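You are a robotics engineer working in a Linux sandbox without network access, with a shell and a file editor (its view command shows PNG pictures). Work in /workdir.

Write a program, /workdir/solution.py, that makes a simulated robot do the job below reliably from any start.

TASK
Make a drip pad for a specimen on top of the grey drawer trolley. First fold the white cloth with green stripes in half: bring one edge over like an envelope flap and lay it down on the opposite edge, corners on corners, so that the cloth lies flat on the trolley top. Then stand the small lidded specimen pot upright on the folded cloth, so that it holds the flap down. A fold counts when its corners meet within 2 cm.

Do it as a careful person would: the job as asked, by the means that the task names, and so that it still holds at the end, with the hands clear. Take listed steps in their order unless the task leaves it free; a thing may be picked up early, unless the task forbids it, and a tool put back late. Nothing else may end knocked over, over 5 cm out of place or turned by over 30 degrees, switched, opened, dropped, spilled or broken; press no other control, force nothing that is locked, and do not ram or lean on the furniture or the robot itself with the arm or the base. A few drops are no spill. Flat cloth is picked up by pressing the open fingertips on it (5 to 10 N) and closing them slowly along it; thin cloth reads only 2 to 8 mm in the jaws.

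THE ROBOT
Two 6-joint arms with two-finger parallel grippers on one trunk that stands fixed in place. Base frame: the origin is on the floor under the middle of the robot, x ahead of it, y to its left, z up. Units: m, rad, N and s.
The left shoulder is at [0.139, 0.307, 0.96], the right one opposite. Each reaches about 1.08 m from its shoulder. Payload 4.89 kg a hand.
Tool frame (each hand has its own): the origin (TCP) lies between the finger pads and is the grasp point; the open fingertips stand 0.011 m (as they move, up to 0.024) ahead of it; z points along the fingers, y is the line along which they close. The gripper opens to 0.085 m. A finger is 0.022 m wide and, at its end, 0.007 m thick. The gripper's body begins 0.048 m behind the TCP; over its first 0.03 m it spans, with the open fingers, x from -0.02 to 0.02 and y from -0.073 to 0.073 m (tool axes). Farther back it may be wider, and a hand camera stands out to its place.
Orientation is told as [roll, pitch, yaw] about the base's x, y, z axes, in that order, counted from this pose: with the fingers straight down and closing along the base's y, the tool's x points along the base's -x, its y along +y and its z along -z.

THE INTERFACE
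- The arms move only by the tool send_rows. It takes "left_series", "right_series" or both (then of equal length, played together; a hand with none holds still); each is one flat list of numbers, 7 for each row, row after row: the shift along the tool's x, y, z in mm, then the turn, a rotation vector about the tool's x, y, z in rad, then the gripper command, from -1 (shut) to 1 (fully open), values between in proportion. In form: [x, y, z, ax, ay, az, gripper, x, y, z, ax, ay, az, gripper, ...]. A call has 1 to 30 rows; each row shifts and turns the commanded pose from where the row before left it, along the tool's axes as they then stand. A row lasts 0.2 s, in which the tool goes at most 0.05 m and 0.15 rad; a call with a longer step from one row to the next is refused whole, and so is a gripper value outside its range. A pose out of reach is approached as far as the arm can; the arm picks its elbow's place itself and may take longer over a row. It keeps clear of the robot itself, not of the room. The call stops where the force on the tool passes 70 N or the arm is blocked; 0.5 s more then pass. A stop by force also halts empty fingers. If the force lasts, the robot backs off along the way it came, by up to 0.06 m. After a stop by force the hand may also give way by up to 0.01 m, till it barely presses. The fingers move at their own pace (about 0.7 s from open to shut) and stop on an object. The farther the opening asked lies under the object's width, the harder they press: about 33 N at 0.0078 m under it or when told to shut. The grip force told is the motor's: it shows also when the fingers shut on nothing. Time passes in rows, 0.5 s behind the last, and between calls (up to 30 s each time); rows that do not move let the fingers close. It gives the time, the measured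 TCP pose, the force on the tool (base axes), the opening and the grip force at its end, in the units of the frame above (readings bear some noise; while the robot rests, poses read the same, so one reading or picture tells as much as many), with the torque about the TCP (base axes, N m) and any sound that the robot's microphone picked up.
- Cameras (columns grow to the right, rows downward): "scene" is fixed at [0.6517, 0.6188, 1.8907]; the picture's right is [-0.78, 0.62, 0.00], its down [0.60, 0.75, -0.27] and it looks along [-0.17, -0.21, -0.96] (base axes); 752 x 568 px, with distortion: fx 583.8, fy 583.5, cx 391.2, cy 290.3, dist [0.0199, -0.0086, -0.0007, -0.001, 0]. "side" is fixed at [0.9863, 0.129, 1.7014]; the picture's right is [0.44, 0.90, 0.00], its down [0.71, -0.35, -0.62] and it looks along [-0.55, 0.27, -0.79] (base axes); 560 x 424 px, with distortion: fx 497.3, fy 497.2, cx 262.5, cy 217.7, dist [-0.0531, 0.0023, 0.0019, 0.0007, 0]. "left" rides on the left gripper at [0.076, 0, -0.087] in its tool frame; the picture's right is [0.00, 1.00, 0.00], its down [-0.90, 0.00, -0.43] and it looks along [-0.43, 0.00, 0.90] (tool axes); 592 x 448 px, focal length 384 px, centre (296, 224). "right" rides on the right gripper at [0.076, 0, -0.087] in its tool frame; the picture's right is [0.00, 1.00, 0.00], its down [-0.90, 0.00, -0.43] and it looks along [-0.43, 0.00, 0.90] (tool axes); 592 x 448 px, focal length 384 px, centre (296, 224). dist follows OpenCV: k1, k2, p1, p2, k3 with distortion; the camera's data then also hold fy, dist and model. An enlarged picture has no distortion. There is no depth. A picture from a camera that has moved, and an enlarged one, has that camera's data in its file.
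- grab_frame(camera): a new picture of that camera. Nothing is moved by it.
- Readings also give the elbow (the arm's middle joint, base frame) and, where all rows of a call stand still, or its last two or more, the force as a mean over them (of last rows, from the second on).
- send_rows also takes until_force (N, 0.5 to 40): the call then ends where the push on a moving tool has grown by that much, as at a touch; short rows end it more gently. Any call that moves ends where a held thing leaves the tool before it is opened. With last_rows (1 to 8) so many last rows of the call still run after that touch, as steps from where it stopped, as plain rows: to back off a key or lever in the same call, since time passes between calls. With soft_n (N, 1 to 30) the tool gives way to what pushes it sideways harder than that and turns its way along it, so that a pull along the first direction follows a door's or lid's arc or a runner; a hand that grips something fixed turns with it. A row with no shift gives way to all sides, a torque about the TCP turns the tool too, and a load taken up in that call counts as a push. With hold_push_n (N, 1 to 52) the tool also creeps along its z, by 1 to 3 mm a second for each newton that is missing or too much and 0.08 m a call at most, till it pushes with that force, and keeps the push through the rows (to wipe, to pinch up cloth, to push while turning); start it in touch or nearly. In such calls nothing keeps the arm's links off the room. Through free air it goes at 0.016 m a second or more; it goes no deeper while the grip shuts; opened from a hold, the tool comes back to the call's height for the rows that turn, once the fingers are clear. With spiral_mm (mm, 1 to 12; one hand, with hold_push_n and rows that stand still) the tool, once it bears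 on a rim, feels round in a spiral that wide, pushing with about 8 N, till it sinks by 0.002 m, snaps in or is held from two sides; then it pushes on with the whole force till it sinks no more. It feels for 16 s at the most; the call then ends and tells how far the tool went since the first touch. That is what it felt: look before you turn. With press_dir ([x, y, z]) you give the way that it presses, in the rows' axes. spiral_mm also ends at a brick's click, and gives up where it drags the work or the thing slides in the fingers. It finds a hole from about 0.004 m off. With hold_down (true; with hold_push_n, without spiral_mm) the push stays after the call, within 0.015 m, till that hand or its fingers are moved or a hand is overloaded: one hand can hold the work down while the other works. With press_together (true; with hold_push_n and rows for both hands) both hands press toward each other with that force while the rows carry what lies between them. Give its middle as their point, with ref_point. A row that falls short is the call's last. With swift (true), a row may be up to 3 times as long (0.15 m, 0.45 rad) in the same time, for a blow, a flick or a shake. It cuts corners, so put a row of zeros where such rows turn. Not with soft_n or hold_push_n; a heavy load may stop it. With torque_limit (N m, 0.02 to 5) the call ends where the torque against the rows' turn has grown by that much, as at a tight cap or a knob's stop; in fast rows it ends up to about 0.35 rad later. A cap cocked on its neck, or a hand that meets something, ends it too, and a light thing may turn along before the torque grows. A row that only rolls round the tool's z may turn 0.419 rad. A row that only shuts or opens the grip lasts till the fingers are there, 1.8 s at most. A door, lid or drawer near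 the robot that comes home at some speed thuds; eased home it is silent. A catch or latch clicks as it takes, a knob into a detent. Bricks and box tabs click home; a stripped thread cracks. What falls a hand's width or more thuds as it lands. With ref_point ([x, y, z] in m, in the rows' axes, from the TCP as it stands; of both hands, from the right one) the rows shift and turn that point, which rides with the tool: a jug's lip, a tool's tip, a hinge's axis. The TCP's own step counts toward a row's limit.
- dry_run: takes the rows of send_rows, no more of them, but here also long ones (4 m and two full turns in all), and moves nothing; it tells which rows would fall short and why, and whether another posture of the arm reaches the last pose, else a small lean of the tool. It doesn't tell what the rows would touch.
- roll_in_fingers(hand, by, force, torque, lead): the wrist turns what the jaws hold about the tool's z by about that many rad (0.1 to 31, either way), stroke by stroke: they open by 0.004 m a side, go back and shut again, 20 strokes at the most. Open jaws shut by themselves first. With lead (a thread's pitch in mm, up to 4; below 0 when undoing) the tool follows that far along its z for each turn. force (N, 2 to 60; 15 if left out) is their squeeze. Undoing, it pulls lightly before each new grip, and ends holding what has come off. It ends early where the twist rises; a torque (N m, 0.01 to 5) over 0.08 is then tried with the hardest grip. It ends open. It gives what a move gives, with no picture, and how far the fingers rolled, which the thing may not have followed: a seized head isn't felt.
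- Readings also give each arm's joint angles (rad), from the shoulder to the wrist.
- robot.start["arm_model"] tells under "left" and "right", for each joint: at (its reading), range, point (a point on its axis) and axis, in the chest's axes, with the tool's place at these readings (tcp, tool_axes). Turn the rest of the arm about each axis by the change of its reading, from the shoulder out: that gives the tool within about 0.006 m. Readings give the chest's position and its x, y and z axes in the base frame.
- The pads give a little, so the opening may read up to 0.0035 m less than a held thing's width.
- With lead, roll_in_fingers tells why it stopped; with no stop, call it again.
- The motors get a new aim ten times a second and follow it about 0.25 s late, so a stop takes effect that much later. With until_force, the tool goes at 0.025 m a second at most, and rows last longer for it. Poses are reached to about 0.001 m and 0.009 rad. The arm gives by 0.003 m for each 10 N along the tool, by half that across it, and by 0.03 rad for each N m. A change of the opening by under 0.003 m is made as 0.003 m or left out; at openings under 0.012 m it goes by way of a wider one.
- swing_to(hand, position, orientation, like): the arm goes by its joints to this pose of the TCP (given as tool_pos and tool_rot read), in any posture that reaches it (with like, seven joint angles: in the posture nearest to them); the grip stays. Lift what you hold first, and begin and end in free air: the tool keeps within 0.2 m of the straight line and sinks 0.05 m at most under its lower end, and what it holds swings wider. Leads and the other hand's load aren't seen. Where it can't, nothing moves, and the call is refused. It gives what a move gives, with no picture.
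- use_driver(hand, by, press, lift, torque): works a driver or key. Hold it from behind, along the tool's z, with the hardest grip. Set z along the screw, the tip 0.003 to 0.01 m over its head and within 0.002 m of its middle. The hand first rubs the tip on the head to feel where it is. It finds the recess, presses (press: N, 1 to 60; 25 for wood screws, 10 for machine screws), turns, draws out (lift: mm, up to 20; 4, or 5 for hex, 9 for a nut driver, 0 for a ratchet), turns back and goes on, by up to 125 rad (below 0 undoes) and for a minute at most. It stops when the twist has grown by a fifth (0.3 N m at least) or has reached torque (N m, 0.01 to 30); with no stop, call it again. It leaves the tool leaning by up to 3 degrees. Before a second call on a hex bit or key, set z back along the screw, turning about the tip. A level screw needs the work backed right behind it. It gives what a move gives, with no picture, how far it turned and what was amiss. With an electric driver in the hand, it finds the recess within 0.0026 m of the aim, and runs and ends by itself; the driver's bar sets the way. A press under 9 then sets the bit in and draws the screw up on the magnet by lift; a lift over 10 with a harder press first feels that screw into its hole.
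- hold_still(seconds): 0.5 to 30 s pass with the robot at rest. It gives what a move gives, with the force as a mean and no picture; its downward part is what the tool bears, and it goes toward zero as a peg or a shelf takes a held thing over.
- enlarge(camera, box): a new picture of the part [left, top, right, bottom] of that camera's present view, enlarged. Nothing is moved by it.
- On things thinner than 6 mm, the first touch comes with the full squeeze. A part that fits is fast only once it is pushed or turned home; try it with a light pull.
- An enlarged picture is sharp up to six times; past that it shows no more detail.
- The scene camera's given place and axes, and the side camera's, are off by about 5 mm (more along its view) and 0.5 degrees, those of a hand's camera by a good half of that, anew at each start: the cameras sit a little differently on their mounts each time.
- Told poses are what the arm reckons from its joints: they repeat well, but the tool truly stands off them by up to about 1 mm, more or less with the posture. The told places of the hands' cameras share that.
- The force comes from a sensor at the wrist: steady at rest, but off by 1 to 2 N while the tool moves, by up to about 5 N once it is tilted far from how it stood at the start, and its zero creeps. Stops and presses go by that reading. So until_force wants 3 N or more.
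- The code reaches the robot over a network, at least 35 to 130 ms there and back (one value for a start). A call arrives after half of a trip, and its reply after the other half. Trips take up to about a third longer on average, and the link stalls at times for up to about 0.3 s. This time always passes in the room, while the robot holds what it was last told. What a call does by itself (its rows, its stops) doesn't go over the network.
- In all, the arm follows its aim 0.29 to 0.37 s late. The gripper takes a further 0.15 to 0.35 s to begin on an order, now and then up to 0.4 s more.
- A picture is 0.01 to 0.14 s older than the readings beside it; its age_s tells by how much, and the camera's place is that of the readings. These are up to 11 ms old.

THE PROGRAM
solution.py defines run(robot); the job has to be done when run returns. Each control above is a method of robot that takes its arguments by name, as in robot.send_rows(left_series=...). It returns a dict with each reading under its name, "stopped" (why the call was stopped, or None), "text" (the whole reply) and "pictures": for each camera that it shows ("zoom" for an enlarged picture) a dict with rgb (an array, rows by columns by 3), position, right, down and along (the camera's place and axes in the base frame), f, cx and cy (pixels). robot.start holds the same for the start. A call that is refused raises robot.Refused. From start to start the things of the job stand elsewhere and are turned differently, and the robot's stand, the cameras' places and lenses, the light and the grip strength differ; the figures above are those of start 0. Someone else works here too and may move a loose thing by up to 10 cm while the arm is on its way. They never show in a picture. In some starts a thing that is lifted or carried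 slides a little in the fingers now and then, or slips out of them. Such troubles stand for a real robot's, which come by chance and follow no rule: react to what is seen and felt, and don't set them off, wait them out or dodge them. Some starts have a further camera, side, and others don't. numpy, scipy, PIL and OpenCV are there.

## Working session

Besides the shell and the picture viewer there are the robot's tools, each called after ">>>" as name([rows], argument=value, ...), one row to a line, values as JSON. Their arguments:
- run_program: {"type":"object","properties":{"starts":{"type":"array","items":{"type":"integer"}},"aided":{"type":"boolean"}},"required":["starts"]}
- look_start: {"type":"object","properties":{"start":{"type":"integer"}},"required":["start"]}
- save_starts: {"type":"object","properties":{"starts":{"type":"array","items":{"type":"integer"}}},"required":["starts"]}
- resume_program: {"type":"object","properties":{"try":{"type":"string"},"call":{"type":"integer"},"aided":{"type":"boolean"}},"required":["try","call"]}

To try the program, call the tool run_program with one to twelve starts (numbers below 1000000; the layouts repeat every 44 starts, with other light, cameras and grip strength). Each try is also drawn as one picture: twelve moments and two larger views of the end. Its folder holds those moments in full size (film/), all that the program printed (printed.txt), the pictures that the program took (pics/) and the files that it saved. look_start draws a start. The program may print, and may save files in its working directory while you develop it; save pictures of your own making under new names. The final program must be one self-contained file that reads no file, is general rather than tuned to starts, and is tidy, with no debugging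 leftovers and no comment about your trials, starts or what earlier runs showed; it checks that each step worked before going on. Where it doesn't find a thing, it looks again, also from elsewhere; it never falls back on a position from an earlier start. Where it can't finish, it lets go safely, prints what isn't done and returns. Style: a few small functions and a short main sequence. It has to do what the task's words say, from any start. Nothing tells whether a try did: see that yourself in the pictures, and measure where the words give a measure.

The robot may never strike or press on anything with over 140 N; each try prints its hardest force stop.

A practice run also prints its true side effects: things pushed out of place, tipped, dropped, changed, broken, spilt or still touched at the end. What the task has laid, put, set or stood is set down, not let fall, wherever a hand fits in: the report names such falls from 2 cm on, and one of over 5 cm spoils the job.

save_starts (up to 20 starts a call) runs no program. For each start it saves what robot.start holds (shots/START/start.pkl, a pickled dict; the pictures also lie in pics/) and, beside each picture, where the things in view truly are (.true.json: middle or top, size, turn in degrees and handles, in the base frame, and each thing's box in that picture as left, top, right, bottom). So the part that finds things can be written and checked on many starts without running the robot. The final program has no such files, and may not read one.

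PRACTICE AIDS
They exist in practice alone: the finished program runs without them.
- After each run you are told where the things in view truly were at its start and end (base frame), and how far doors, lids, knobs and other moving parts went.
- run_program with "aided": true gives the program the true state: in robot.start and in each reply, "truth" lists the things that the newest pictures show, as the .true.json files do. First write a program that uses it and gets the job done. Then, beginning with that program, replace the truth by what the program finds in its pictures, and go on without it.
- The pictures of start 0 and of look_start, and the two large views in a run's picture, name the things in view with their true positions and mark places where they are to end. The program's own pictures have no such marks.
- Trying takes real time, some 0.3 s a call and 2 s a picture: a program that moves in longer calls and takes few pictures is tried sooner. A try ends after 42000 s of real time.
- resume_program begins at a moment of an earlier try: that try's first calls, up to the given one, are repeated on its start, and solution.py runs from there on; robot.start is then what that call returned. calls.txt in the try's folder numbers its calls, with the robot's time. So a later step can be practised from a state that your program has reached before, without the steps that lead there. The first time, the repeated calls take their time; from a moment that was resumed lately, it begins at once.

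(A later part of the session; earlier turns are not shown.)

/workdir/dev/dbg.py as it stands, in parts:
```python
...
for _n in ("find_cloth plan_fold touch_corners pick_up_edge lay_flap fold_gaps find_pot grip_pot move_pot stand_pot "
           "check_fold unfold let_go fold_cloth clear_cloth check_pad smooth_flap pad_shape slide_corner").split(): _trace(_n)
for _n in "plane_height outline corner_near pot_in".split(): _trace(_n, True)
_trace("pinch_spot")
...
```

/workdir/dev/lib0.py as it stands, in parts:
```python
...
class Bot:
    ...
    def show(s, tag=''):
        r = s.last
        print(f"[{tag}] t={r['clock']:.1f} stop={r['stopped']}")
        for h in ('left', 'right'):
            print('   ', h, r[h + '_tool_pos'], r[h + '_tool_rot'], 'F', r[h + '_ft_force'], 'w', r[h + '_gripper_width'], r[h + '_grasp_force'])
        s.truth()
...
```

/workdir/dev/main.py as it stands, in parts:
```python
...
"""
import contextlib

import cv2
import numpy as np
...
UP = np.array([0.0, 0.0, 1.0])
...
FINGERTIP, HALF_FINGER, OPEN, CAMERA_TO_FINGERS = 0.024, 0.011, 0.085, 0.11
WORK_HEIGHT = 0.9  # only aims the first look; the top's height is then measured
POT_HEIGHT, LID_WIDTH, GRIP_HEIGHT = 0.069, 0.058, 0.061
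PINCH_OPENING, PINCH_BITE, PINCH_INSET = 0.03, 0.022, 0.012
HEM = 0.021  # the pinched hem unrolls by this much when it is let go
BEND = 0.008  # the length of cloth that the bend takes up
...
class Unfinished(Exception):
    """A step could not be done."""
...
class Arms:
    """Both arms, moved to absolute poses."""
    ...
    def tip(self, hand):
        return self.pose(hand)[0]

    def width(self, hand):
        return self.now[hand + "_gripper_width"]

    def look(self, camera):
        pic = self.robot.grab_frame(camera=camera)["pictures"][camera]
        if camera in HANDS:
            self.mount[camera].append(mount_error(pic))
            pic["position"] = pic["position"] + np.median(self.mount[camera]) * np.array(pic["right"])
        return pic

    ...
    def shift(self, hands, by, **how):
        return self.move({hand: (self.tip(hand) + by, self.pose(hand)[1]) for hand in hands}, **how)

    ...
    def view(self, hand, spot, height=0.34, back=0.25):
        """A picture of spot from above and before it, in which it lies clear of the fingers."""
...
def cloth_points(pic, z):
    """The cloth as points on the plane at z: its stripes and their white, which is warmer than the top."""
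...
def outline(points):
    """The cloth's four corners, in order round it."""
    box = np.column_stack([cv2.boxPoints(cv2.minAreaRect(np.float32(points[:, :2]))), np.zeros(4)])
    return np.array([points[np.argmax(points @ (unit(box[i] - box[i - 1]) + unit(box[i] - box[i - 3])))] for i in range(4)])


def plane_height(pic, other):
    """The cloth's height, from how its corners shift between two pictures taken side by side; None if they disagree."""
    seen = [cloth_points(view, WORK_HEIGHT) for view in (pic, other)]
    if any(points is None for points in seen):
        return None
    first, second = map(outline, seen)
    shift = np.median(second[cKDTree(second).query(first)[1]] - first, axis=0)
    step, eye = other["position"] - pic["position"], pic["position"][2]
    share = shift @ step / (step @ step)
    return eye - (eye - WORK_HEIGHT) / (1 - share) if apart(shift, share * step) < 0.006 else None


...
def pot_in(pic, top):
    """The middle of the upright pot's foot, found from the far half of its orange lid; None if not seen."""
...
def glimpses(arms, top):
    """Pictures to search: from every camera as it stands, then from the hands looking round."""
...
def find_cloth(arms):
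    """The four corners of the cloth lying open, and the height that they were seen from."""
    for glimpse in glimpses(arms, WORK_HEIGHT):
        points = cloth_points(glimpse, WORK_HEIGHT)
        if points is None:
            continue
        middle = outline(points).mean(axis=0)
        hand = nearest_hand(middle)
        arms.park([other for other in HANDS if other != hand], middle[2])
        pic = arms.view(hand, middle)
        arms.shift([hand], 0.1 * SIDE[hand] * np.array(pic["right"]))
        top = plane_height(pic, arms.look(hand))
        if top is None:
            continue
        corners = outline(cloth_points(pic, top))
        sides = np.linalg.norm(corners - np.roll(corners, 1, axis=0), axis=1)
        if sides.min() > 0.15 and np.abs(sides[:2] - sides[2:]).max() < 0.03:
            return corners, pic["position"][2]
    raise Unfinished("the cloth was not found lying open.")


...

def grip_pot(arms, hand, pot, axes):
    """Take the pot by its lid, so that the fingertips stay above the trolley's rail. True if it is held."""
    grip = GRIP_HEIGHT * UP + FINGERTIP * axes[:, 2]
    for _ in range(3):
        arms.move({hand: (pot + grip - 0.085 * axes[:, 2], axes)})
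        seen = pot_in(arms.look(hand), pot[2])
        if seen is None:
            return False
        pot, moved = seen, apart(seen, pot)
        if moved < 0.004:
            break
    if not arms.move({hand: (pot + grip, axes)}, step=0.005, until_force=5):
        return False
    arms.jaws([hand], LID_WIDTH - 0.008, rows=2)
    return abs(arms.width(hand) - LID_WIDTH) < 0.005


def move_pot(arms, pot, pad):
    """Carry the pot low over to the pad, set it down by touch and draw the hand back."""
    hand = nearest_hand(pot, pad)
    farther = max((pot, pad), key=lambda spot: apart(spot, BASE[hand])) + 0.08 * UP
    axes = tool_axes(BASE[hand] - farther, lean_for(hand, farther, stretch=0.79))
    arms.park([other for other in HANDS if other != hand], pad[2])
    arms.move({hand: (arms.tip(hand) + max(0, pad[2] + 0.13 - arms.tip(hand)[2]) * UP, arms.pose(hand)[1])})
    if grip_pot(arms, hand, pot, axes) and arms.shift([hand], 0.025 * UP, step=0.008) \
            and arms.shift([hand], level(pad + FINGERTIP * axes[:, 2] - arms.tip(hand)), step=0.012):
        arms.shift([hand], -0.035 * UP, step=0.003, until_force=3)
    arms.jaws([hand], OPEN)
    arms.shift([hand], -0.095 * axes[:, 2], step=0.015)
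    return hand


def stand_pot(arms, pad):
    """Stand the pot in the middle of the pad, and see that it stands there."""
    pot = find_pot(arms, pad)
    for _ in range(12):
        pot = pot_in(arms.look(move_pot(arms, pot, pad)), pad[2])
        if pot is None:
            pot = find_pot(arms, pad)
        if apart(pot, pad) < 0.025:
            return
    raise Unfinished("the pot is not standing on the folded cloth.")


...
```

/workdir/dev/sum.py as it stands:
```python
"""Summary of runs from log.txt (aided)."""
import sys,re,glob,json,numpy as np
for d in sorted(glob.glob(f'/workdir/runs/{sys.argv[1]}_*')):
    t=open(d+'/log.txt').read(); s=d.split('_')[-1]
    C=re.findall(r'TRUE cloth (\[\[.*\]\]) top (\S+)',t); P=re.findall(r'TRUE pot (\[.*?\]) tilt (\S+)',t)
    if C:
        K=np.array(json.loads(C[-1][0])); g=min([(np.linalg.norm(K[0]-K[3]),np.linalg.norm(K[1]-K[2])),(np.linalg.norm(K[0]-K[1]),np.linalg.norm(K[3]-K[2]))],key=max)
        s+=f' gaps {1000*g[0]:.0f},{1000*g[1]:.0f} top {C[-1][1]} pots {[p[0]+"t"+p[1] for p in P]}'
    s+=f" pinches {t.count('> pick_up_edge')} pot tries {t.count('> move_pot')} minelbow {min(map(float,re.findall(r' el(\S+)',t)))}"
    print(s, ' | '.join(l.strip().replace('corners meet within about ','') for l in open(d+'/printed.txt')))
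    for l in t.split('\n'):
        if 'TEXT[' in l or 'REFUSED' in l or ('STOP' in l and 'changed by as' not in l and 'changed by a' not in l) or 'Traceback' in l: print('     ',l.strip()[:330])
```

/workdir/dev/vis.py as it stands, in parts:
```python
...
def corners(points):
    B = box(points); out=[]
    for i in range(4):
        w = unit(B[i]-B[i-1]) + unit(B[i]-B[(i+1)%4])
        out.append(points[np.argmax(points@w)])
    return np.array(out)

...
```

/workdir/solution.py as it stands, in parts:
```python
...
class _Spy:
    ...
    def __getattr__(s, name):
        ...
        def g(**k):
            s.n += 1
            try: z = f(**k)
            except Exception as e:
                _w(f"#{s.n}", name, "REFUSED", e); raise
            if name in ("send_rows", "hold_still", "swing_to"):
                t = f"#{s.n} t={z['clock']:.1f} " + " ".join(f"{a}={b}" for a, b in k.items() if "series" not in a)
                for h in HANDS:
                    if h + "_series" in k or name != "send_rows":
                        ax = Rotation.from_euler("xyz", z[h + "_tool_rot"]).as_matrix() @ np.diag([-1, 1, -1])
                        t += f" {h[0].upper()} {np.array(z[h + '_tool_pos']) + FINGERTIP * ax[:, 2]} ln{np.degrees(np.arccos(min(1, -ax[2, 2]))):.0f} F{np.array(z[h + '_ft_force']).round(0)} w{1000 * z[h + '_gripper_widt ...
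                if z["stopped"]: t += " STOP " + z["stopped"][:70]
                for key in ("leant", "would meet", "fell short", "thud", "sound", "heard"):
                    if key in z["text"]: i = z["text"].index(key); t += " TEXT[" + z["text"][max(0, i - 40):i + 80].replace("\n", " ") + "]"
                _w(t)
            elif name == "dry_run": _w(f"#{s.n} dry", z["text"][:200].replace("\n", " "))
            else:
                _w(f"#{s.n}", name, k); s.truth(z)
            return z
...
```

```bash
cd /workdir && python3 dev/sum.py 030 | cut -c1-210 | sed 's/By the.*//'; python3 dev/off.py 030 | head -10| cut -c1-140; python3 dev/sh.py 030; grep -h plane_height runs/030_*/log.txt | tr -d '\n' | sed 's/ *< plane_height (<pic>) =//g'
```

```text
start132 gaps 11,10 top 0.929 pots ['[0.753, 0.322, 0.949]t0', '[0.693, 0.254, 0.949]t0', '[0.644, 0.427, 0.951]t0'] pinches 1 pot tries 2 minelbow 1.16 
start18 gaps 10,12 top 0.93 pots ['[0.317, -0.829, 0.949]t0', '[0.365, -0.853, 0.949]t0', '[0.531, -0.627, 0.951]t0'] pinches 1 pot tries 2 minelbow 1.08 
start35 gaps 13,5 top 0.93 pots ['[0.76, -0.231, 0.949]t0', '[0.749, -0.01, 0.951]t0'] pinches 1 pot tries 1 minelbow 1.26 
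start39 gaps 10,8 top 0.928 pots ['[0.81, -0.239, 0.949]t0', '[0.892, -0.215, 0.949]t0', '[0.741, -0.014, 0.951]t0'] pinches 1 pot tries 2 minelbow 1.21 
start41 gaps 14,9 top 0.929 pots ['[0.863, -0.15, 0.949]t0', '[0.799, 0.084, 0.951]t0'] pinches 1 pot tries 1 minelbow 1.2 
start46 gaps 11,10 top 0.93 pots ['[0.946, -0.25, 0.949]t0', '[0.892, -0.261, 0.949]t0', '[0.875, -0.028, 0.951]t0'] pinches 1 pot tries 2 minelbow 1.2 
start48 gaps 12,15 top 0.93 pots ['[0.945, -0.2, 0.949]t0', '[0.89, -0.191, 0.949]t0', '[0.874, 0.023, 0.951]t0'] pinches 1 pot tries 2 minelbow 1.19 
start50 gaps 11,12 top 0.93 pots ['[0.918, -0.2, 0.949]t0', '[0.846, 0.023, 0.951]t0'] pinches 1 pot tries 1 minelbow 1.2 
start62 gaps 7,13 top 0.93 pots ['[0.317, -0.829, 0.949]t0', '[0.534, -0.626, 0.951]t0'] pinches 1 pot tries 1 minelbow 1.08 
start88 gaps 11,11 top 0.929 pots ['[0.753, 0.322, 0.949]t0', '[0.648, 0.427, 0.951]t0'] pinches 1 pot tries 1 minelbow 1.17 
030_start132   | L c2->3 over   2.8 out   0.0 z 10.0 = 10.4 | R c1->0 over  -1.5 out  -7.1 z  8.0 = 10.8  draw 0.150 ['left']
030_start18    | L c0->1 over   9.5 out  -2.7 z  1.0 =  9.9 | R c3->2 over  -8.1 out  -2.8 z  9.0 = 12.4  draw 0.149 ['right']
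030_start35    | L c0->3 over  12.0 out  -1.0 z  5.0 = 13.0 | R c1->2 over   2.0 out  -4.0 z  1.0 =  4.6  draw 0.099 []
030_start39    | L c0->3 over  -1.9 out   1.1 z 10.0 = 10.2 | R c1->2 over  -0.4 out  -8.1 z  1.0 =  8.1  draw 0.150 []
030_start41    | L c0->3 over  -9.8 out   2.7 z  9.0 = 13.6 | R c1->2 over  -6.6 out  -6.5 z  1.0 =  9.3  draw 0.149 []
030_start46    | L c0->3 over   8.1 out   1.8 z  7.0 = 10.8 | R c1->2 over   6.2 out  -7.8 z  3.0 = 10.4  draw 0.152 []
030_start48    | L c0->3 over  10.1 out   2.7 z  6.0 = 12.0 | R c1->2 over   8.3 out -10.8 z  6.0 = 14.9  draw 0.149 []
030_start50    | L c0->3 over   1.3 out   4.9 z 10.0 = 11.2 | R c1->2 over   7.4 out  -7.6 z  6.0 = 12.2  draw 0.152 []
030_start62    | L c0->1 over   5.6 out   1.7 z  4.0 =  7.1 | R c3->2 over  -4.5 out  -4.0 z 11.0 = 12.5  draw 0.149 ['right']
030_start88    | L c2->3 over   2.8 out   1.4 z 11.0 = 11.4 | R c1->0 over  -2.2 out  -4.9 z 10.0 = 11.4  draw 0.155 ['left']
030_start132   true  -7.1 seen  -4.6 | toward acute: lat   3.5 twist   2.1 sum   5.6 | shear err  -2.5 near bias  -0.3 drift  -4.6
030_start18    true  -5.3 seen  -5.7 | toward acute: lat   0.0 twist   8.6 sum   8.6 | shear err   0.4 near bias   0.4 drift  -4.9
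030_start35    true  -7.0 seen  -3.9 | toward acute: lat   1.3 twist   4.9 sum   6.2 | shear err  -3.1 near bias  -1.5 drift   2.9
030_start39    true  -7.0 seen  -7.2 | toward acute: lat   4.6 twist  -0.7 sum   3.9 | shear err   0.2 near bias  -0.5 drift  10.4
030_start41    true  -6.0 seen  -8.2 | toward acute: lat   4.5 twist  -1.6 sum   2.9 | shear err   2.2 near bias   1.5 drift  14.8
030_start46    true  -7.0 seen  -6.1 | toward acute: lat   4.8 twist   0.9 sum   5.7 | shear err  -0.9 near bias  -3.0 drift   2.1
030_start48    true  -7.0 seen  -6.2 | toward acute: lat   6.7 twist   0.9 sum   7.6 | shear err  -0.8 near bias  -0.5 drift   2.6
030_start50    true  -7.0 seen  -7.3 | toward acute: lat   6.4 twist  -3.1 sum   3.3 | shear err   0.3 near bias   2.5 drift   0.5
030_start62    true  -5.3 seen  -6.6 | toward acute: lat   2.8 twist   5.0 sum   7.8 | shear err   1.3 near bias   1.1 drift  -7.1
030_start88    true  -7.1 seen  -7.1 | toward acute: lat   3.2 twist   2.5 sum   5.6 | shear err   0.0 near bias   3.2 drift  -0.7
[ 3.8  1.9 -0.3  0.3  1.6] [2.  3.3 1.5 1.8 6.4]
[[ 1.   -0.88  0.16  0.06  0.39]
 [-0.88  1.   -0.21 -0.17 -0.63]
 [ 0.16 -0.21  1.    0.56  0.26]
 [ 0.06 -0.17  0.56  1.   -0.08]
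 [ 0.39 -0.63  0.26 -0.08  1.  ]]
 0.9122 0.9141 0.9220 0.9181 0.9201 0.9148 0.9150 0.9134 0.9148 0.9142
```

View /workdir/runs/030_start48/film.png

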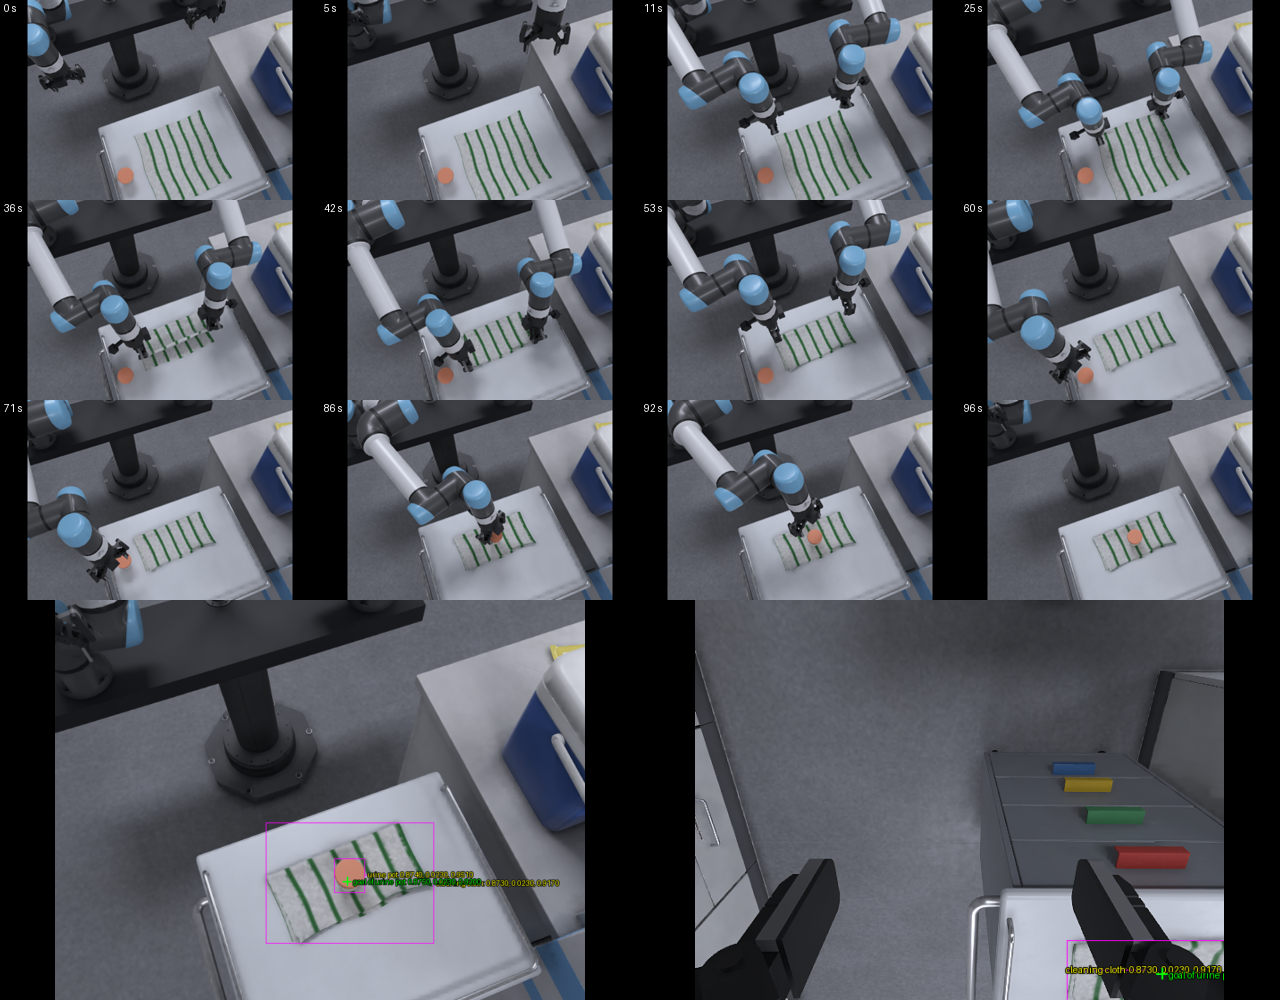

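```bash
cd /workdir && cp dev/main.py solution.py && python3 - <<'E'
import ast,re
s=open('solution.py').read(); t=ast.parse(s)
names=set()
for n in t.body:
    if isinstance(n,(ast.FunctionDef,ast.ClassDef)):
        names.add(n.name)
        if isinstance(n,ast.ClassDef): names|={m.name for m in n.body if isinstance(m,ast.FunctionDef)}
    elif isinstance(n,ast.Assign): names|={x.id for tg in n.targets for x in ast.walk(tg) if isinstance(x,ast.Name)}
print('used once:',[n for n in names if len(re.findall(r'\b'+n+r'\b',s))<2]); print(len(s.split('\n')),'lines; longest',max(map(len,s.split('\n'))))
print([l for l in s.split('\n') if re.search(r'truth|open\(|start \d|trial|debug',l)])
E
cat > dev/gap.py <<'E'
"""Corner gaps from pasted end corners."""
import sys,json,numpy as np
for line in sys.stdin:
    if not line.strip(): continue
    s,rest=line.split(' ',1); K=np.array(json.loads(rest))
    g=min([(np.linalg.norm(K[0]-K[3]),np.linalg.norm(K[1]-K[2])),(np.linalg.norm(K[0]-K[1]),np.linalg.norm(K[3]-K[2]))],key=max)
    print(s,'%.1f %.1f'%(1000*g[0],1000*g[1]))
E
```

```text
used once: ['run']
580 lines; longest 143
[]
```

>>> run_program(starts=[220,222,226,238,243,244,249,257,262,230,235,241])

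```text
start 220: the program ran to its end; ended at 85 s after 60 calls; force stops 0; side effects: none; picture: runs/031_start220/film.png
truly, at the start (base frame, m): cleaning cloth middle [0.597, 0.482, 0.916], its own corners [[0.375, 0.476, 0.917], [0.594, 0.269, 0.918], [0.808, 0.485, 0.917], [0.588, 0.693, 0.917]], 100% lying open; sample trolley top top [0.595, 0.482, 0.915], turned -45.0 degrees; urine pot middle [0.753, 0.322, 0.949], turned 45.0 degrees
truly, at the end (base frame, m): cleaning cloth middle [0.646, 0.429, 0.918], its own corners [[0.483, 0.367, 0.917], [0.489, 0.375, 0.925], [0.695, 0.588, 0.921], [0.698, 0.581, 0.917]], 52% lying open; sample trolley top top [0.595, 0.482, 0.915], turned -45.0 degrees; urine pot middle [0.646, 0.43, 0.951], turned 43.0 degrees
truly, parts that move: top sample trolley drawer slides from 0 (shut) to 355 (open) mm: 0 at the start, 0 to 0 on the way, 0 at the end; second sample trolley drawer slides from 0 (shut) to 355 (open) mm: 0 at the start, 0 to 0 on the way, 0 at the end
By the pad's width, the left corners lie about 1.3 cm apart.
By the pad's width, the right corners lie about 1.4 cm apart.
The pot stands on the folded cloth.

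start 222: the program ran to its end; ended at 82 s after 58 calls; force stops 0; side effects: none; picture: runs/031_start222/film.png
truly, at the start (base frame, m): cleaning cloth middle [0.949, -0.026, 0.916], its own corners [[0.788, 0.127, 0.917], [0.797, -0.175, 0.918], [1.1, -0.173, 0.917], [1.092, 0.129, 0.917]], 100% lying open; sample trolley top top [0.948, -0.025, 0.915], turned -90.0 degrees; urine pot middle [0.946, -0.25, 0.949], turned 0.0 degrees
truly, at the end (base frame, m): cleaning cloth middle [0.88, -0.025, 0.917], its own corners [[0.941, 0.135, 0.926], [0.963, -0.162, 0.916], [0.958, -0.173, 0.917], [0.943, 0.13, 0.916]], 52% lying open; sample trolley top top [0.948, -0.025, 0.915], turned -90.0 degrees; urine pot middle [0.881, -0.024, 0.951], turned 1.0 degrees
truly, parts that move: top sample trolley drawer slides from 0 (shut) to 355 (open) mm: 0 at the start, 0 to 0 on the way, 0 at the end; second sample trolley drawer slides from 0 (shut) to 355 (open) mm: 0 at the start, 0 to 0 on the way, 0 at the end
By the pad's width, the left corners lie about 0.1 cm apart.
By the pad's width, the right corners lie about 1.4 cm apart.
The pot stands on the folded cloth.

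start 226: the program ran to its end; ended at 86 s after 58 calls; force stops 0; side effects: none; picture: runs/031_start226/film.png
truly, at the start (base frame, m): cleaning cloth middle [0.921, 0.024, 0.916], its own corners [[0.76, 0.177, 0.917], [0.769, -0.125, 0.918], [1.072, -0.123, 0.917], [1.064, 0.179, 0.917]], 100% lying open; sample trolley top top [0.92, 0.025, 0.915], turned -90.0 degrees; urine pot middle [0.918, -0.2, 0.949], turned 0.0 degrees
truly, at the end (base frame, m): cleaning cloth middle [0.845, 0.021, 0.917], its own corners [[0.913, 0.178, 0.926], [0.924, -0.12, 0.921], [0.92, -0.128, 0.916], [0.912, 0.175, 0.916]], 52% lying open; sample trolley top top [0.92, 0.025, 0.915], turned -90.0 degrees; urine pot middle [0.846, 0.021, 0.951], turned 1.0 degrees
truly, parts that move: top sample trolley drawer slides from 0 (shut) to 355 (open) mm: 0 at the start, 0 to 0 on the way, 0 at the end; second sample trolley drawer slides from 0 (shut) to 355 (open) mm: 0 at the start, 0 to 0 on the way, 0 at the end
By the pad's width, the left corners lie about 0.2 cm apart.
By the pad's width, the right corners lie about 0.3 cm apart.
The pot stands on the folded cloth.

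start 238: the program ran to its end; ended at 105 s after 68 calls; force stops 0; side effects: none; picture: runs/031_start238/film.png
truly, at the start (base frame, m): cleaning cloth middle [0.477, -0.672, 0.916], its own corners [[0.472, -0.45, 0.917], [0.264, -0.67, 0.918], [0.48, -0.883, 0.917], [0.688, -0.663, 0.917]], 100% lying open; sample trolley top top [0.478, -0.671, 0.915], turned -135.0 degrees; urine pot middle [0.317, -0.829, 0.949], turned -45.0 degrees; top sample trolley drawer middle [0.402, -0.596, 0.783], slid to 0.0 (shut 0.0, open 0.355)
truly, at the end (base frame, m): cleaning cloth middle [0.534, -0.625, 0.918], its own corners [[0.369, -0.579, 0.922], [0.372, -0.574, 0.918], [0.595, -0.779, 0.917], [0.597, -0.772, 0.926]], 52% lying open; sample trolley top top [0.478, -0.671, 0.915], turned -135.0 degrees; urine pot middle [0.539, -0.628, 0.951], turned -50.0 degrees
truly, parts that move: top sample trolley drawer slides from 0 (shut) to 355 (open) mm: 0 at the start, 0 to 0 on the way, 0 at the end; second sample trolley drawer slides from 0 (shut) to 355 (open) mm: 0 at the start, 0 to 0 on the way, 0 at the end
By the pad's width, the left corners lie about 1.1 cm apart.
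By the pad's width, the right corners lie about 0.2 cm apart.
The pot stands on the folded cloth.

start 243: the program ran to its end; ended at 88 s after 58 calls; force stops 0; side effects: none; picture: runs/031_start243/film.png
truly, at the start (base frame, m): cleaning cloth middle [0.934, -0.124, 0.916], its own corners [[1.095, -0.277, 0.917], [1.086, 0.025, 0.918], [0.783, 0.023, 0.917], [0.791, -0.279, 0.917]], 100% lying open; sample trolley top top [0.935, -0.125, 0.915], turned 90.0 degrees; urine pot middle [0.937, 0.1, 0.949], turned -180.0 degrees
truly, at the end (base frame, m): cleaning cloth middle [0.87, -0.124, 0.917], its own corners [[0.946, -0.279, 0.917], [0.937, 0.023, 0.917], [0.937, 0.026, 0.928], [0.944, -0.273, 0.927]], 54% lying open; sample trolley top top [0.935, -0.125, 0.915], turned 90.0 degrees; urine pot middle [0.872, -0.125, 0.951], turned 179.0 degrees
By the pad's width, the left corners lie about 1.1 cm apart.
By the pad's width, the right corners lie about 1.5 cm apart.
The pot stands on the folded cloth.

start 244: the program ran to its end; ended at 97 s after 66 calls; force stops 0; side effects: none; picture: runs/031_start244/film.png
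truly, at the start (base frame, m): cleaning cloth middle [0.708, 0.108, 0.916], its own corners [[0.93, 0.114, 0.917], [0.71, 0.321, 0.918], [0.497, 0.105, 0.917], [0.717, -0.103, 0.917]], 100% lying open; sample trolley top top [0.709, 0.108, 0.915], turned 135.0 degrees; urine pot middle [0.552, 0.269, 0.949], turned -135.0 degrees
truly, at the end (base frame, m): cleaning cloth middle [0.661, 0.152, 0.918], its own corners [[0.826, 0.213, 0.917], [0.817, 0.208, 0.926], [0.608, -0.005, 0.92], [0.609, -0.001, 0.917]], 51% lying open; sample trolley top top [0.709, 0.108, 0.915], turned 135.0 degrees; urine pot middle [0.661, 0.152, 0.951], turned -137.0 degrees
By the pad's width, the left corners lie about 0.2 cm apart.
By the pad's width, the right corners lie about 0.7 cm apart.
The pot stands on the folded cloth.

start 249: the program ran to its end; ended at 88 s after 59 calls; force stops 0; side effects: none; picture: runs/031_start249/film.png
truly, at the start (base frame, m): cleaning cloth middle [0.637, -0.076, 0.916], its own corners [[0.798, -0.229, 0.917], [0.789, 0.073, 0.918], [0.486, 0.071, 0.917], [0.494, -0.231, 0.917]], 100% lying open; sample trolley top top [0.638, -0.077, 0.915], turned 90.0 degrees; urine pot middle [0.64, 0.148, 0.949], turned -180.0 degrees
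truly, at the end (base frame, m): cleaning cloth middle [0.703, -0.077, 0.917], its own corners [[0.783, -0.23, 0.917], [0.771, 0.072, 0.917], [0.768, 0.073, 0.927], [0.774, -0.227, 0.926]], 53% lying open; sample trolley top top [0.638, -0.077, 0.915], turned 90.0 degrees; urine pot middle [0.708, -0.082, 0.951], turned -180.0 degrees
truly, parts that move: top sample trolley drawer slides from 0 (shut) to 355 (open) mm: 0 at the start, 0 to 0 on the way, 0 at the end
By the pad's width, the left corners lie about 1.5 cm apart.
By the pad's width, the right corners lie about 0.9 cm apart.
The pot stands on the folded cloth.

start 257: the program ran to its end; ended at 89 s after 56 calls; force stops 0; side effects: none; picture: runs/031_start257/film.png
truly, at the start (base frame, m): cleaning cloth middle [0.619, -0.001, 0.916], its own corners [[0.841, 0.004, 0.917], [0.622, 0.212, 0.918], [0.409, -0.004, 0.917], [0.629, -0.212, 0.917]], 100% lying open; sample trolley top top [0.621, -0.001, 0.915], turned 135.0 degrees; urine pot middle [0.463, 0.159, 0.949], turned -135.0 degrees
truly, at the end (base frame, m): cleaning cloth middle [0.609, 0.008, 0.918], its own corners [[0.774, 0.07, 0.917], [0.768, 0.06, 0.926], [0.556, -0.149, 0.919], [0.559, -0.145, 0.917]], 52% lying open; sample trolley top top [0.621, -0.001, 0.915], turned 135.0 degrees; urine pot middle [0.61, 0.01, 0.951], turned -135.0 degrees
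By the pad's width, the left corners lie about 0.3 cm apart.
By the pad's width, the right corners lie about 0.7 cm apart.
The pot stands on the folded cloth.

start 262: the program ran to its end; ended at 87 s after 58 calls; force stops 0; side effects: none; picture: runs/031_start262/film.png
truly, at the start (base frame, m): cleaning cloth middle [0.868, 0.057, 0.916], its own corners [[1.09, 0.062, 0.917], [0.871, 0.27, 0.918], [0.657, 0.054, 0.917], [0.877, -0.154, 0.917]], 100% lying open; sample trolley top top [0.87, 0.057, 0.915], turned 135.0 degrees; urine pot middle [0.712, 0.217, 0.949], turned -135.0 degrees
truly, at the end (base frame, m): cleaning cloth middle [0.82, 0.106, 0.918], its own corners [[0.985, 0.166, 0.917], [0.977, 0.162, 0.929], [0.763, -0.048, 0.927], [0.767, -0.047, 0.916]], 51% lying open; sample trolley top top [0.87, 0.057, 0.915], turned 135.0 degrees; urine pot middle [0.823, 0.106, 0.951], turned -138.0 degrees
By the pad's width, the left corners lie about 0.5 cm apart.
By the pad's width, the right corners lie about 0.4 cm apart.
The pot stands on the folded cloth.

start 230: the program ran to its end; ended at 85 s after 58 calls; force stops 0; side effects: none; picture: runs/031_start230/film.png
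truly, at the start (base frame, m): cleaning cloth middle [0.951, 0.074, 0.916], its own corners [[0.79, 0.227, 0.917], [0.799, -0.075, 0.918], [1.102, -0.073, 0.917], [1.094, 0.229, 0.917]], 100% lying open; sample trolley top top [0.95, 0.075, 0.915], turned -90.0 degrees; urine pot middle [0.948, -0.15, 0.949], turned 0.0 degrees
truly, at the end (base frame, m): cleaning cloth middle [0.873, 0.072, 0.917], its own corners [[0.947, 0.228, 0.923], [0.954, -0.069, 0.923], [0.948, -0.077, 0.916], [0.939, 0.225, 0.916]], 52% lying open; sample trolley top top [0.95, 0.075, 0.915], turned -90.0 degrees; urine pot middle [0.879, 0.075, 0.951], turned 1.0 degrees
truly, parts that move: top sample trolley drawer slides from 0 (shut) to 355 (open) mm: 0 at the start, 0 to 0 on the way, 0 at the end; second sample trolley drawer slides from 0 (shut) to 355 (open) mm: 0 at the start, 0 to 0 on the way, 0 at the end
By the pad's width, the left corners lie about 1.5 cm apart.
By the pad's width, the right corners lie about 1.1 cm apart.
The pot stands on the folded cloth.

start 235: the program ran to its end; ended at 88 s after 58 calls; force stops 0; side effects: none; picture: runs/031_start235/film.png
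truly, at the start (base frame, m): cleaning cloth middle [0.933, 0.074, 0.916], its own corners [[0.772, 0.227, 0.917], [0.781, -0.075, 0.918], [1.084, -0.073, 0.917], [1.076, 0.229, 0.917]], 100% lying open; sample trolley top top [0.932, 0.075, 0.915], turned -90.0 degrees; urine pot middle [0.93, -0.15, 0.949], turned 0.0 degrees; cool box lid middle [0.749, 0.72, 1.175], turned to -0.0 degrees (shut 0.0, open 105.0); cool box middle [0.75, 0.72, 0.994], turned -90.0 degrees
truly, at the end (base frame, m): cleaning cloth middle [0.863, 0.074, 0.917], its own corners [[0.93, 0.232, 0.926], [0.944, -0.066, 0.916], [0.94, -0.074, 0.917], [0.926, 0.229, 0.916]], 51% lying open; sample trolley top top [0.932, 0.075, 0.915], turned -90.0 degrees; urine pot middle [0.868, 0.076, 0.951], turned 1.0 degrees
truly, parts that move: cool box lid turns from 0 (shut) to 105 (open) degrees: -0 at the start, -0 to -0 on the way, -0 at the end; top sample trolley drawer slides from 0 (shut) to 355 (open) mm: 0 at the start, 0 to 0 on the way, 0 at the end; second sample trolley drawer slides from 0 (shut) to 355 (open) mm: 0 at the start, 0 to 0 on the way, 0 at the end
By the pad's width, the left corners lie about 0.7 cm apart.
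By the pad's width, the right corners lie about 0.6 cm apart.
The pot stands on the folded cloth.

start 241: the program ran to its end; ended at 85 s after 58 calls; force stops 0; side effects: none; picture: runs/031_start241/film.png
truly, at the start (base frame, m): cleaning cloth middle [0.885, 0.074, 0.916], its own corners [[0.724, 0.227, 0.917], [0.733, -0.075, 0.918], [1.036, -0.073, 0.917], [1.028, 0.229, 0.917]], 100% lying open; sample trolley top top [0.884, 0.075, 0.915], turned -90.0 degrees; urine pot middle [0.882, -0.15, 0.949], turned 0.0 degrees
truly, at the end (base frame, m): cleaning cloth middle [0.789, 0.184, 0.919], its own corners [[0.87, 0.333, 0.922], [0.85, 0.076, 0.931], [0.845, 0.077, 0.928], [0.855, 0.334, 0.917]], 46% lying open; sample trolley top top [0.884, 0.075, 0.915], turned -90.0 degrees; urine pot middle [0.817, 0.065, 0.949], turned 4.0 degrees
truly, parts that move: top sample trolley drawer slides from 0 (shut) to 355 (open) mm: 0 at the start, 0 to 0 on the way, 0 at the end; second sample trolley drawer slides from 0 (shut) to 355 (open) mm: 0 at the start, 0 to 0 on the way, 0 at the end
By the pad's width, the left corners lie about 1.0 cm apart.
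By the pad's width, the right corners lie about 1.9 cm apart.
The pot stands on the folded cloth.
```

View /workdir/runs/031_start241/film.png

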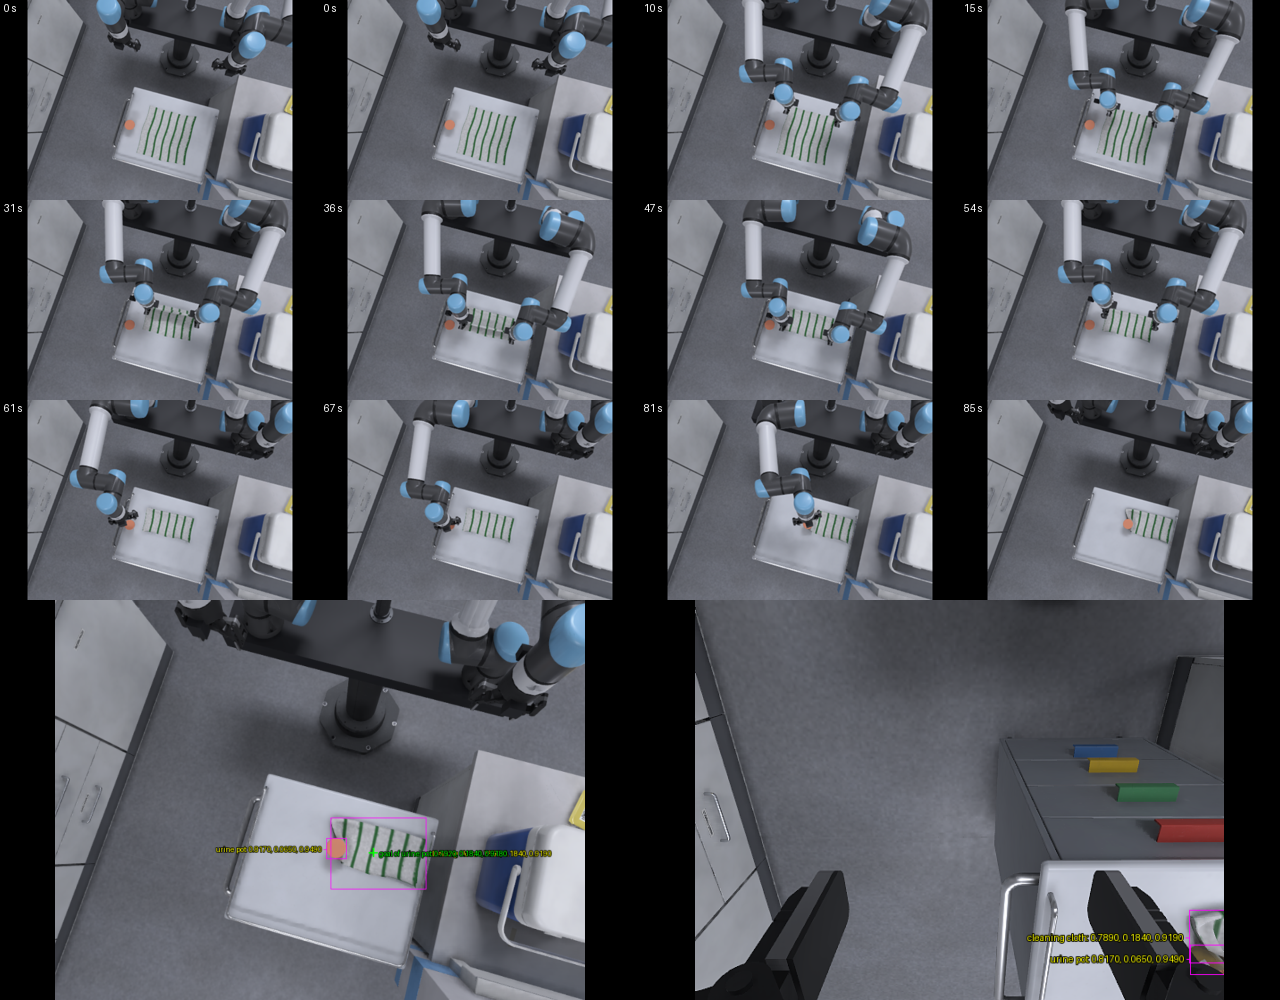

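```bash
cd /workdir && tail -20 runs/031_start241/calls.txt; ls runs/031_start241/film runs/031_start241/pics | tr '\n' ' '
```

```text
39 51.6 s send_rows
40 53.7 s send_rows
41 53.8 s grab_frame
42 54.1 s grab_frame
43 54.4 s grab_frame
44 57.7 s send_rows
45 58.7 s send_rows
46 61.3 s send_rows
47 61.4 s grab_frame
48 62.6 s send_rows
49 62.8 s grab_frame
50 67.0 s send_rows
51 69.5 s send_rows
52 71.1 s send_rows
53 75.7 s send_rows
54 77.0 s send_rows
55 78.6 s send_rows
56 80.8 s send_rows
57 80.9 s grab_frame
58 84.8 s send_rows
runs/031_start241/film: 00_0s.png 01_0s.png 02_10s.png 03_15s.png 04_31s.png 05_36s.png 06_47s.png 07_54s.png 08_61s.png 09_67s.png 10_81s.png 11_85s.png  runs/031_start241/pics: 000_left.json 000_left.png 000_right.json 000_right.png 000_scene.json 000_scene.png 000_side.json 000_side.png 001_scene.json 001_scene.png 004_left.json 004_left.png 007_left.json 007_left.png 011_left.json 011_left.png 012_right.json 012_right.png 016_left.json 016_left.png 017_right.json 017_right.png 025_left.json 025_left.png 026_right.json 026_right.png 028_left.json 028_left.png 029_right.json 029_right.png 032_left.json 032_left.png 033_right.json 033_right.png 035_left.json 035_left.png 036_right.json 036_right.png 050_left.json 050_left.png 051_right.json 051_right.png 052_scene.json 052_scene.png 057_right.json 057_right.png 059_right.json 059_right.png 070_right.json 070_right.png 
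```

```bash
cd /workdir && cat > dev/x5.py <<'E'


def run(robot):
    np.set_printoptions(precision=3, suppress=True)
    arms = Arms.__new__(Arms); arms.robot, arms.now = robot, robot.start
    h = "right"; arms.opening = {"left": OPEN, h: LID_WIDTH - 0.008}
    def rep(name):
        z = robot.grab_frame(camera=h)
        t = [t for t in z.get("truth") or [] if t["name"] == "urine pot"]
        print(name, arms.tip(h), "w %.1f" % (1000 * arms.width(h)), "grip", arms.now[h + "_grasp_force"], "F", arms.now[h + "_ft_force"], [(x["centre"], x.get("tilt")) for x in t], arms.now["stopped"])
    rep("grip")
    arms.shift([h], 0.025 * UP, step=0.008); rep("lift")
    for i in range(4):
        arms.shift([h], np.array([-0.016, 0.054, 0]), step=0.012); rep("carry")
E
cat dev/main.py dev/x5.py > solution.py
```

```text
(no output)
```

>>> resume_program(try="031_start241", call=51, aided=true)

```text
start 241: the program ran to its end; ended at 80 s after 11 calls; force stops 0; side effects: pot is still touched; picture: runs/032_start241/film.png
truly, at the start (base frame, m): cleaning cloth middle [0.885, 0.074, 0.916], its own corners [[0.724, 0.227, 0.917], [0.733, -0.075, 0.918], [1.036, -0.073, 0.917], [1.028, 0.229, 0.917]], 100% lying open; sample trolley top top [0.884, 0.075, 0.915], turned -90.0 degrees; urine pot middle [0.882, -0.15, 0.949], turned 0.0 degrees
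truly, at the end (base frame, m): cleaning cloth middle [0.814, 0.082, 0.917], its own corners [[0.889, 0.238, 0.922], [0.895, -0.061, 0.922], [0.89, -0.064, 0.917], [0.874, 0.239, 0.917]], 51% lying open; sample trolley top top [0.884, 0.075, 0.915], turned -90.0 degrees; urine pot middle [0.819, 0.067, 0.951], turned 6.0 degrees; top sample trolley drawer middle [0.778, 0.075, 0.783], slid to 0.0 (shut 0.0, open 0.355); second sample trolley drawer middle [0.778, 0.075, 0.619], slid to 0.0 (shut 0.0, open 0.355)
truly, parts that move: top sample trolley drawer slides from 0 (shut) to 355 (open) mm: 0 at the start, 0 to 0 on the way, 0 at the end; second sample trolley drawer slides from 0 (shut) to 355 (open) mm: 0 at the start, 0 to 0 on the way, 0 at the end
grip [ 0.891 -0.144  0.955] w 57.5 grip 17.4 F [0.2, 0.4, 0.6] [([0.882, -0.149, 0.949], 0)] None
lift [ 0.891 -0.143  0.98 ] w 57.5 grip 0.2 F [0.4, 0.5, -0.7] [([0.882, -0.15, 0.957], 0)] None
carry [ 0.875 -0.09   0.98 ] w 57.3 grip 25.2 F [0.4, 0.1, -0.8] [([0.866, -0.096, 0.958], 0)] None
carry [ 0.859 -0.036  0.981] w 57.3 grip 24.9 F [0.2, -0.1, -1.1] [([0.85, -0.042, 0.959], 0)] None
carry [0.844 0.019 0.981] w 57.3 grip 17.2 F [0.6, -0.1, -0.5] [([0.836, 0.013, 0.952], 1)] None
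carry [0.827 0.072 0.981] w 57.3 grip 17.3 F [0.3, -0.3, 0.2] [([0.819, 0.067, 0.951], 1)] None
```

```bash
cd /workdir && grep -l "left the tool" runs/*/log.txt; python3 - <<'E'
import re,glob
for f in sorted(glob.glob('runs/0*/log.txt')):
    t=open(f).read()
    for m in re.finditer(r'< grip_pot  = True\n(.*?)< move_pot',t,re.S):
        z=re.findall(r'[LR] \[\s*\S+\s+\S+\s+(\S+?)\s*\] ln',m.group(1))
        if len(z)>=5 and float(z[0])-float(z[2])<0.018: print(f,z)
E
python3 - <<'E'
s=open('/workdir/dev/main.py').read()
def rep(a,b):
    global s
    assert s.count(a)==1,(s.count(a),a)
    s=s.replace(a,b)
rep("import contextlib\n","import contextlib\nimport itertools\n")
rep("POT_HEIGHT, LID_WIDTH, GRIP_HEIGHT = 0.069, 0.058, 0.061\n","POT_HEIGHT, LID_WIDTH, GRIP_HEIGHT = 0.069, 0.058, 0.061\nCARRY_HEIGHT = 0.042  # a pot that slides down in the fingers still clears the cloth, and one that slips out falls little\n")
rep("def plane_height(", '''def flat_corners(pic, z, folded):
    """The corners of the square cloth if it is seen whole and flat, open or folded in half; else None."""
    points = cloth_points(pic, z)
    if points is None:
        return None
    corners = outline(points)
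    sides = np.sort(np.linalg.norm(corners - np.roll(corners, 1, axis=0), axis=1))
    return corners if sides[3] > 0.2 and np.ptp(sides / [1, 1, 1 + folded, 1 + folded]) < 0.03 else None


def plane_height(''')
rep('''        if top is None:
            continue
        corners = outline(cloth_points(pic, top))
        sides = np.linalg.norm(corners - np.roll(corners, 1, axis=0), axis=1)
        if sides.min() > 0.15 and np.abs(sides[:2] - sides[2:]).max() < 0.03:
            return corners, pic["position"][2]
''','''        corners = None if top is None else flat_corners(pic, top, folded=False)
        if corners is not None:
            return corners, pic["position"][2]
''')
rep('''def grip_pot(''','''def find_pad(arms, hand, pad):
    """The middle of the folded cloth as it lies now, looking first where it lay."""
    for glimpse in itertools.chain([arms.view(hand, pad)], glimpses(arms, pad[2])):
        corners = flat_corners(glimpse, pad[2], folded=True)
        if corners is not None:
            return corners.mean(axis=0)
    raise Unfinished("the cloth was no longer found lying folded.")


def grip_pot(''')
rep("arms.shift([hand], 0.025 * UP, step=0.008)","arms.shift([hand], CARRY_HEIGHT * UP, step=0.008)")
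rep("arms.shift([hand], -0.035 * UP, step=0.003, until_force=3)","arms.shift([hand], -(CARRY_HEIGHT + 0.01) * UP, step=0.003, until_force=3)")
rep('''        pot = pot_in(arms.look(move_pot(arms, pot, pad)), pad[2])
        if pot is None:
''','''        hand = move_pot(arms, pot, pad)
        pot = pot_in(arms.look(hand), pad[2])
        pad = find_pad(arms, hand, pad)
        if pot is None:
''')
open('/workdir/dev/main.py','w').write(s)
d=open('/workdir/dev/dbg.py').read().replace('"check_fold unfold','"find_pad check_fold unfold').replace('"plane_height outline','"plane_height flat_corners outline')
open('/workdir/dev/dbg.py','w').write(d)
E
cat dev/main.py dev/dbg.py > solution.py; python3 dev/gap.py <<'E'
220 [[0.483, 0.367, 0.917], [0.489, 0.375, 0.925], [0.695, 0.588, 0.921], [0.698, 0.581, 0.917]]
222 [[0.941, 0.135, 0.926], [0.963, -0.162, 0.916], [0.958, -0.173, 0.917], [0.943, 0.13, 0.916]]
226 [[0.913, 0.178, 0.926], [0.924, -0.12, 0.921], [0.92, -0.128, 0.916], [0.912, 0.175, 0.916]]
238 [[0.369, -0.579, 0.922], [0.372, -0.574, 0.918], [0.595, -0.779, 0.917], [0.597, -0.772, 0.926]]
243 [[0.946, -0.279, 0.917], [0.937, 0.023, 0.917], [0.937, 0.026, 0.928], [0.944, -0.273, 0.927]]
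244 [[0.826, 0.213, 0.917], [0.817, 0.208, 0.926], [0.608, -0.005, 0.92], [0.609, -0.001, 0.917]]
249 [[0.783, -0.23, 0.917], [0.771, 0.072, 0.917], [0.768, 0.073, 0.927], [0.774, -0.227, 0.926]]
257 [[0.774, 0.07, 0.917], [0.768, 0.06, 0.926], [0.556, -0.149, 0.919], [0.559, -0.145, 0.917]]
262 [[0.985, 0.166, 0.917], [0.977, 0.162, 0.929], [0.763, -0.048, 0.927], [0.767, -0.047, 0.916]]
230 [[0.947, 0.228, 0.923], [0.954, -0.069, 0.923], [0.948, -0.077, 0.916], [0.939, 0.225, 0.916]]
235 [[0.93, 0.232, 0.926], [0.944, -0.066, 0.916], [0.94, -0.074, 0.917], [0.926, 0.229, 0.916]]
E
```

```text
runs/011_start3/log.txt
runs/011_start9/log.txt
runs/015_start0/log.txt
runs/016_start18/log.txt
runs/016_start23/log.txt
runs/016_start18/log.txt ['0.991', '0.991', '0.974', '0.974', '1.053']
runs/030_start18/log.txt ['0.979', '0.981', '0.967', '0.967', '1.061']
220 12.8 8.6
222 11.4 12.1
226 10.5 10.2
238 7.1 11.6
243 11.8 11.4
244 13.7 5.1
249 13.1 10.5
257 14.7 5.4
262 15.0 11.7
230 11.0 12.2
235 11.2 9.0
```

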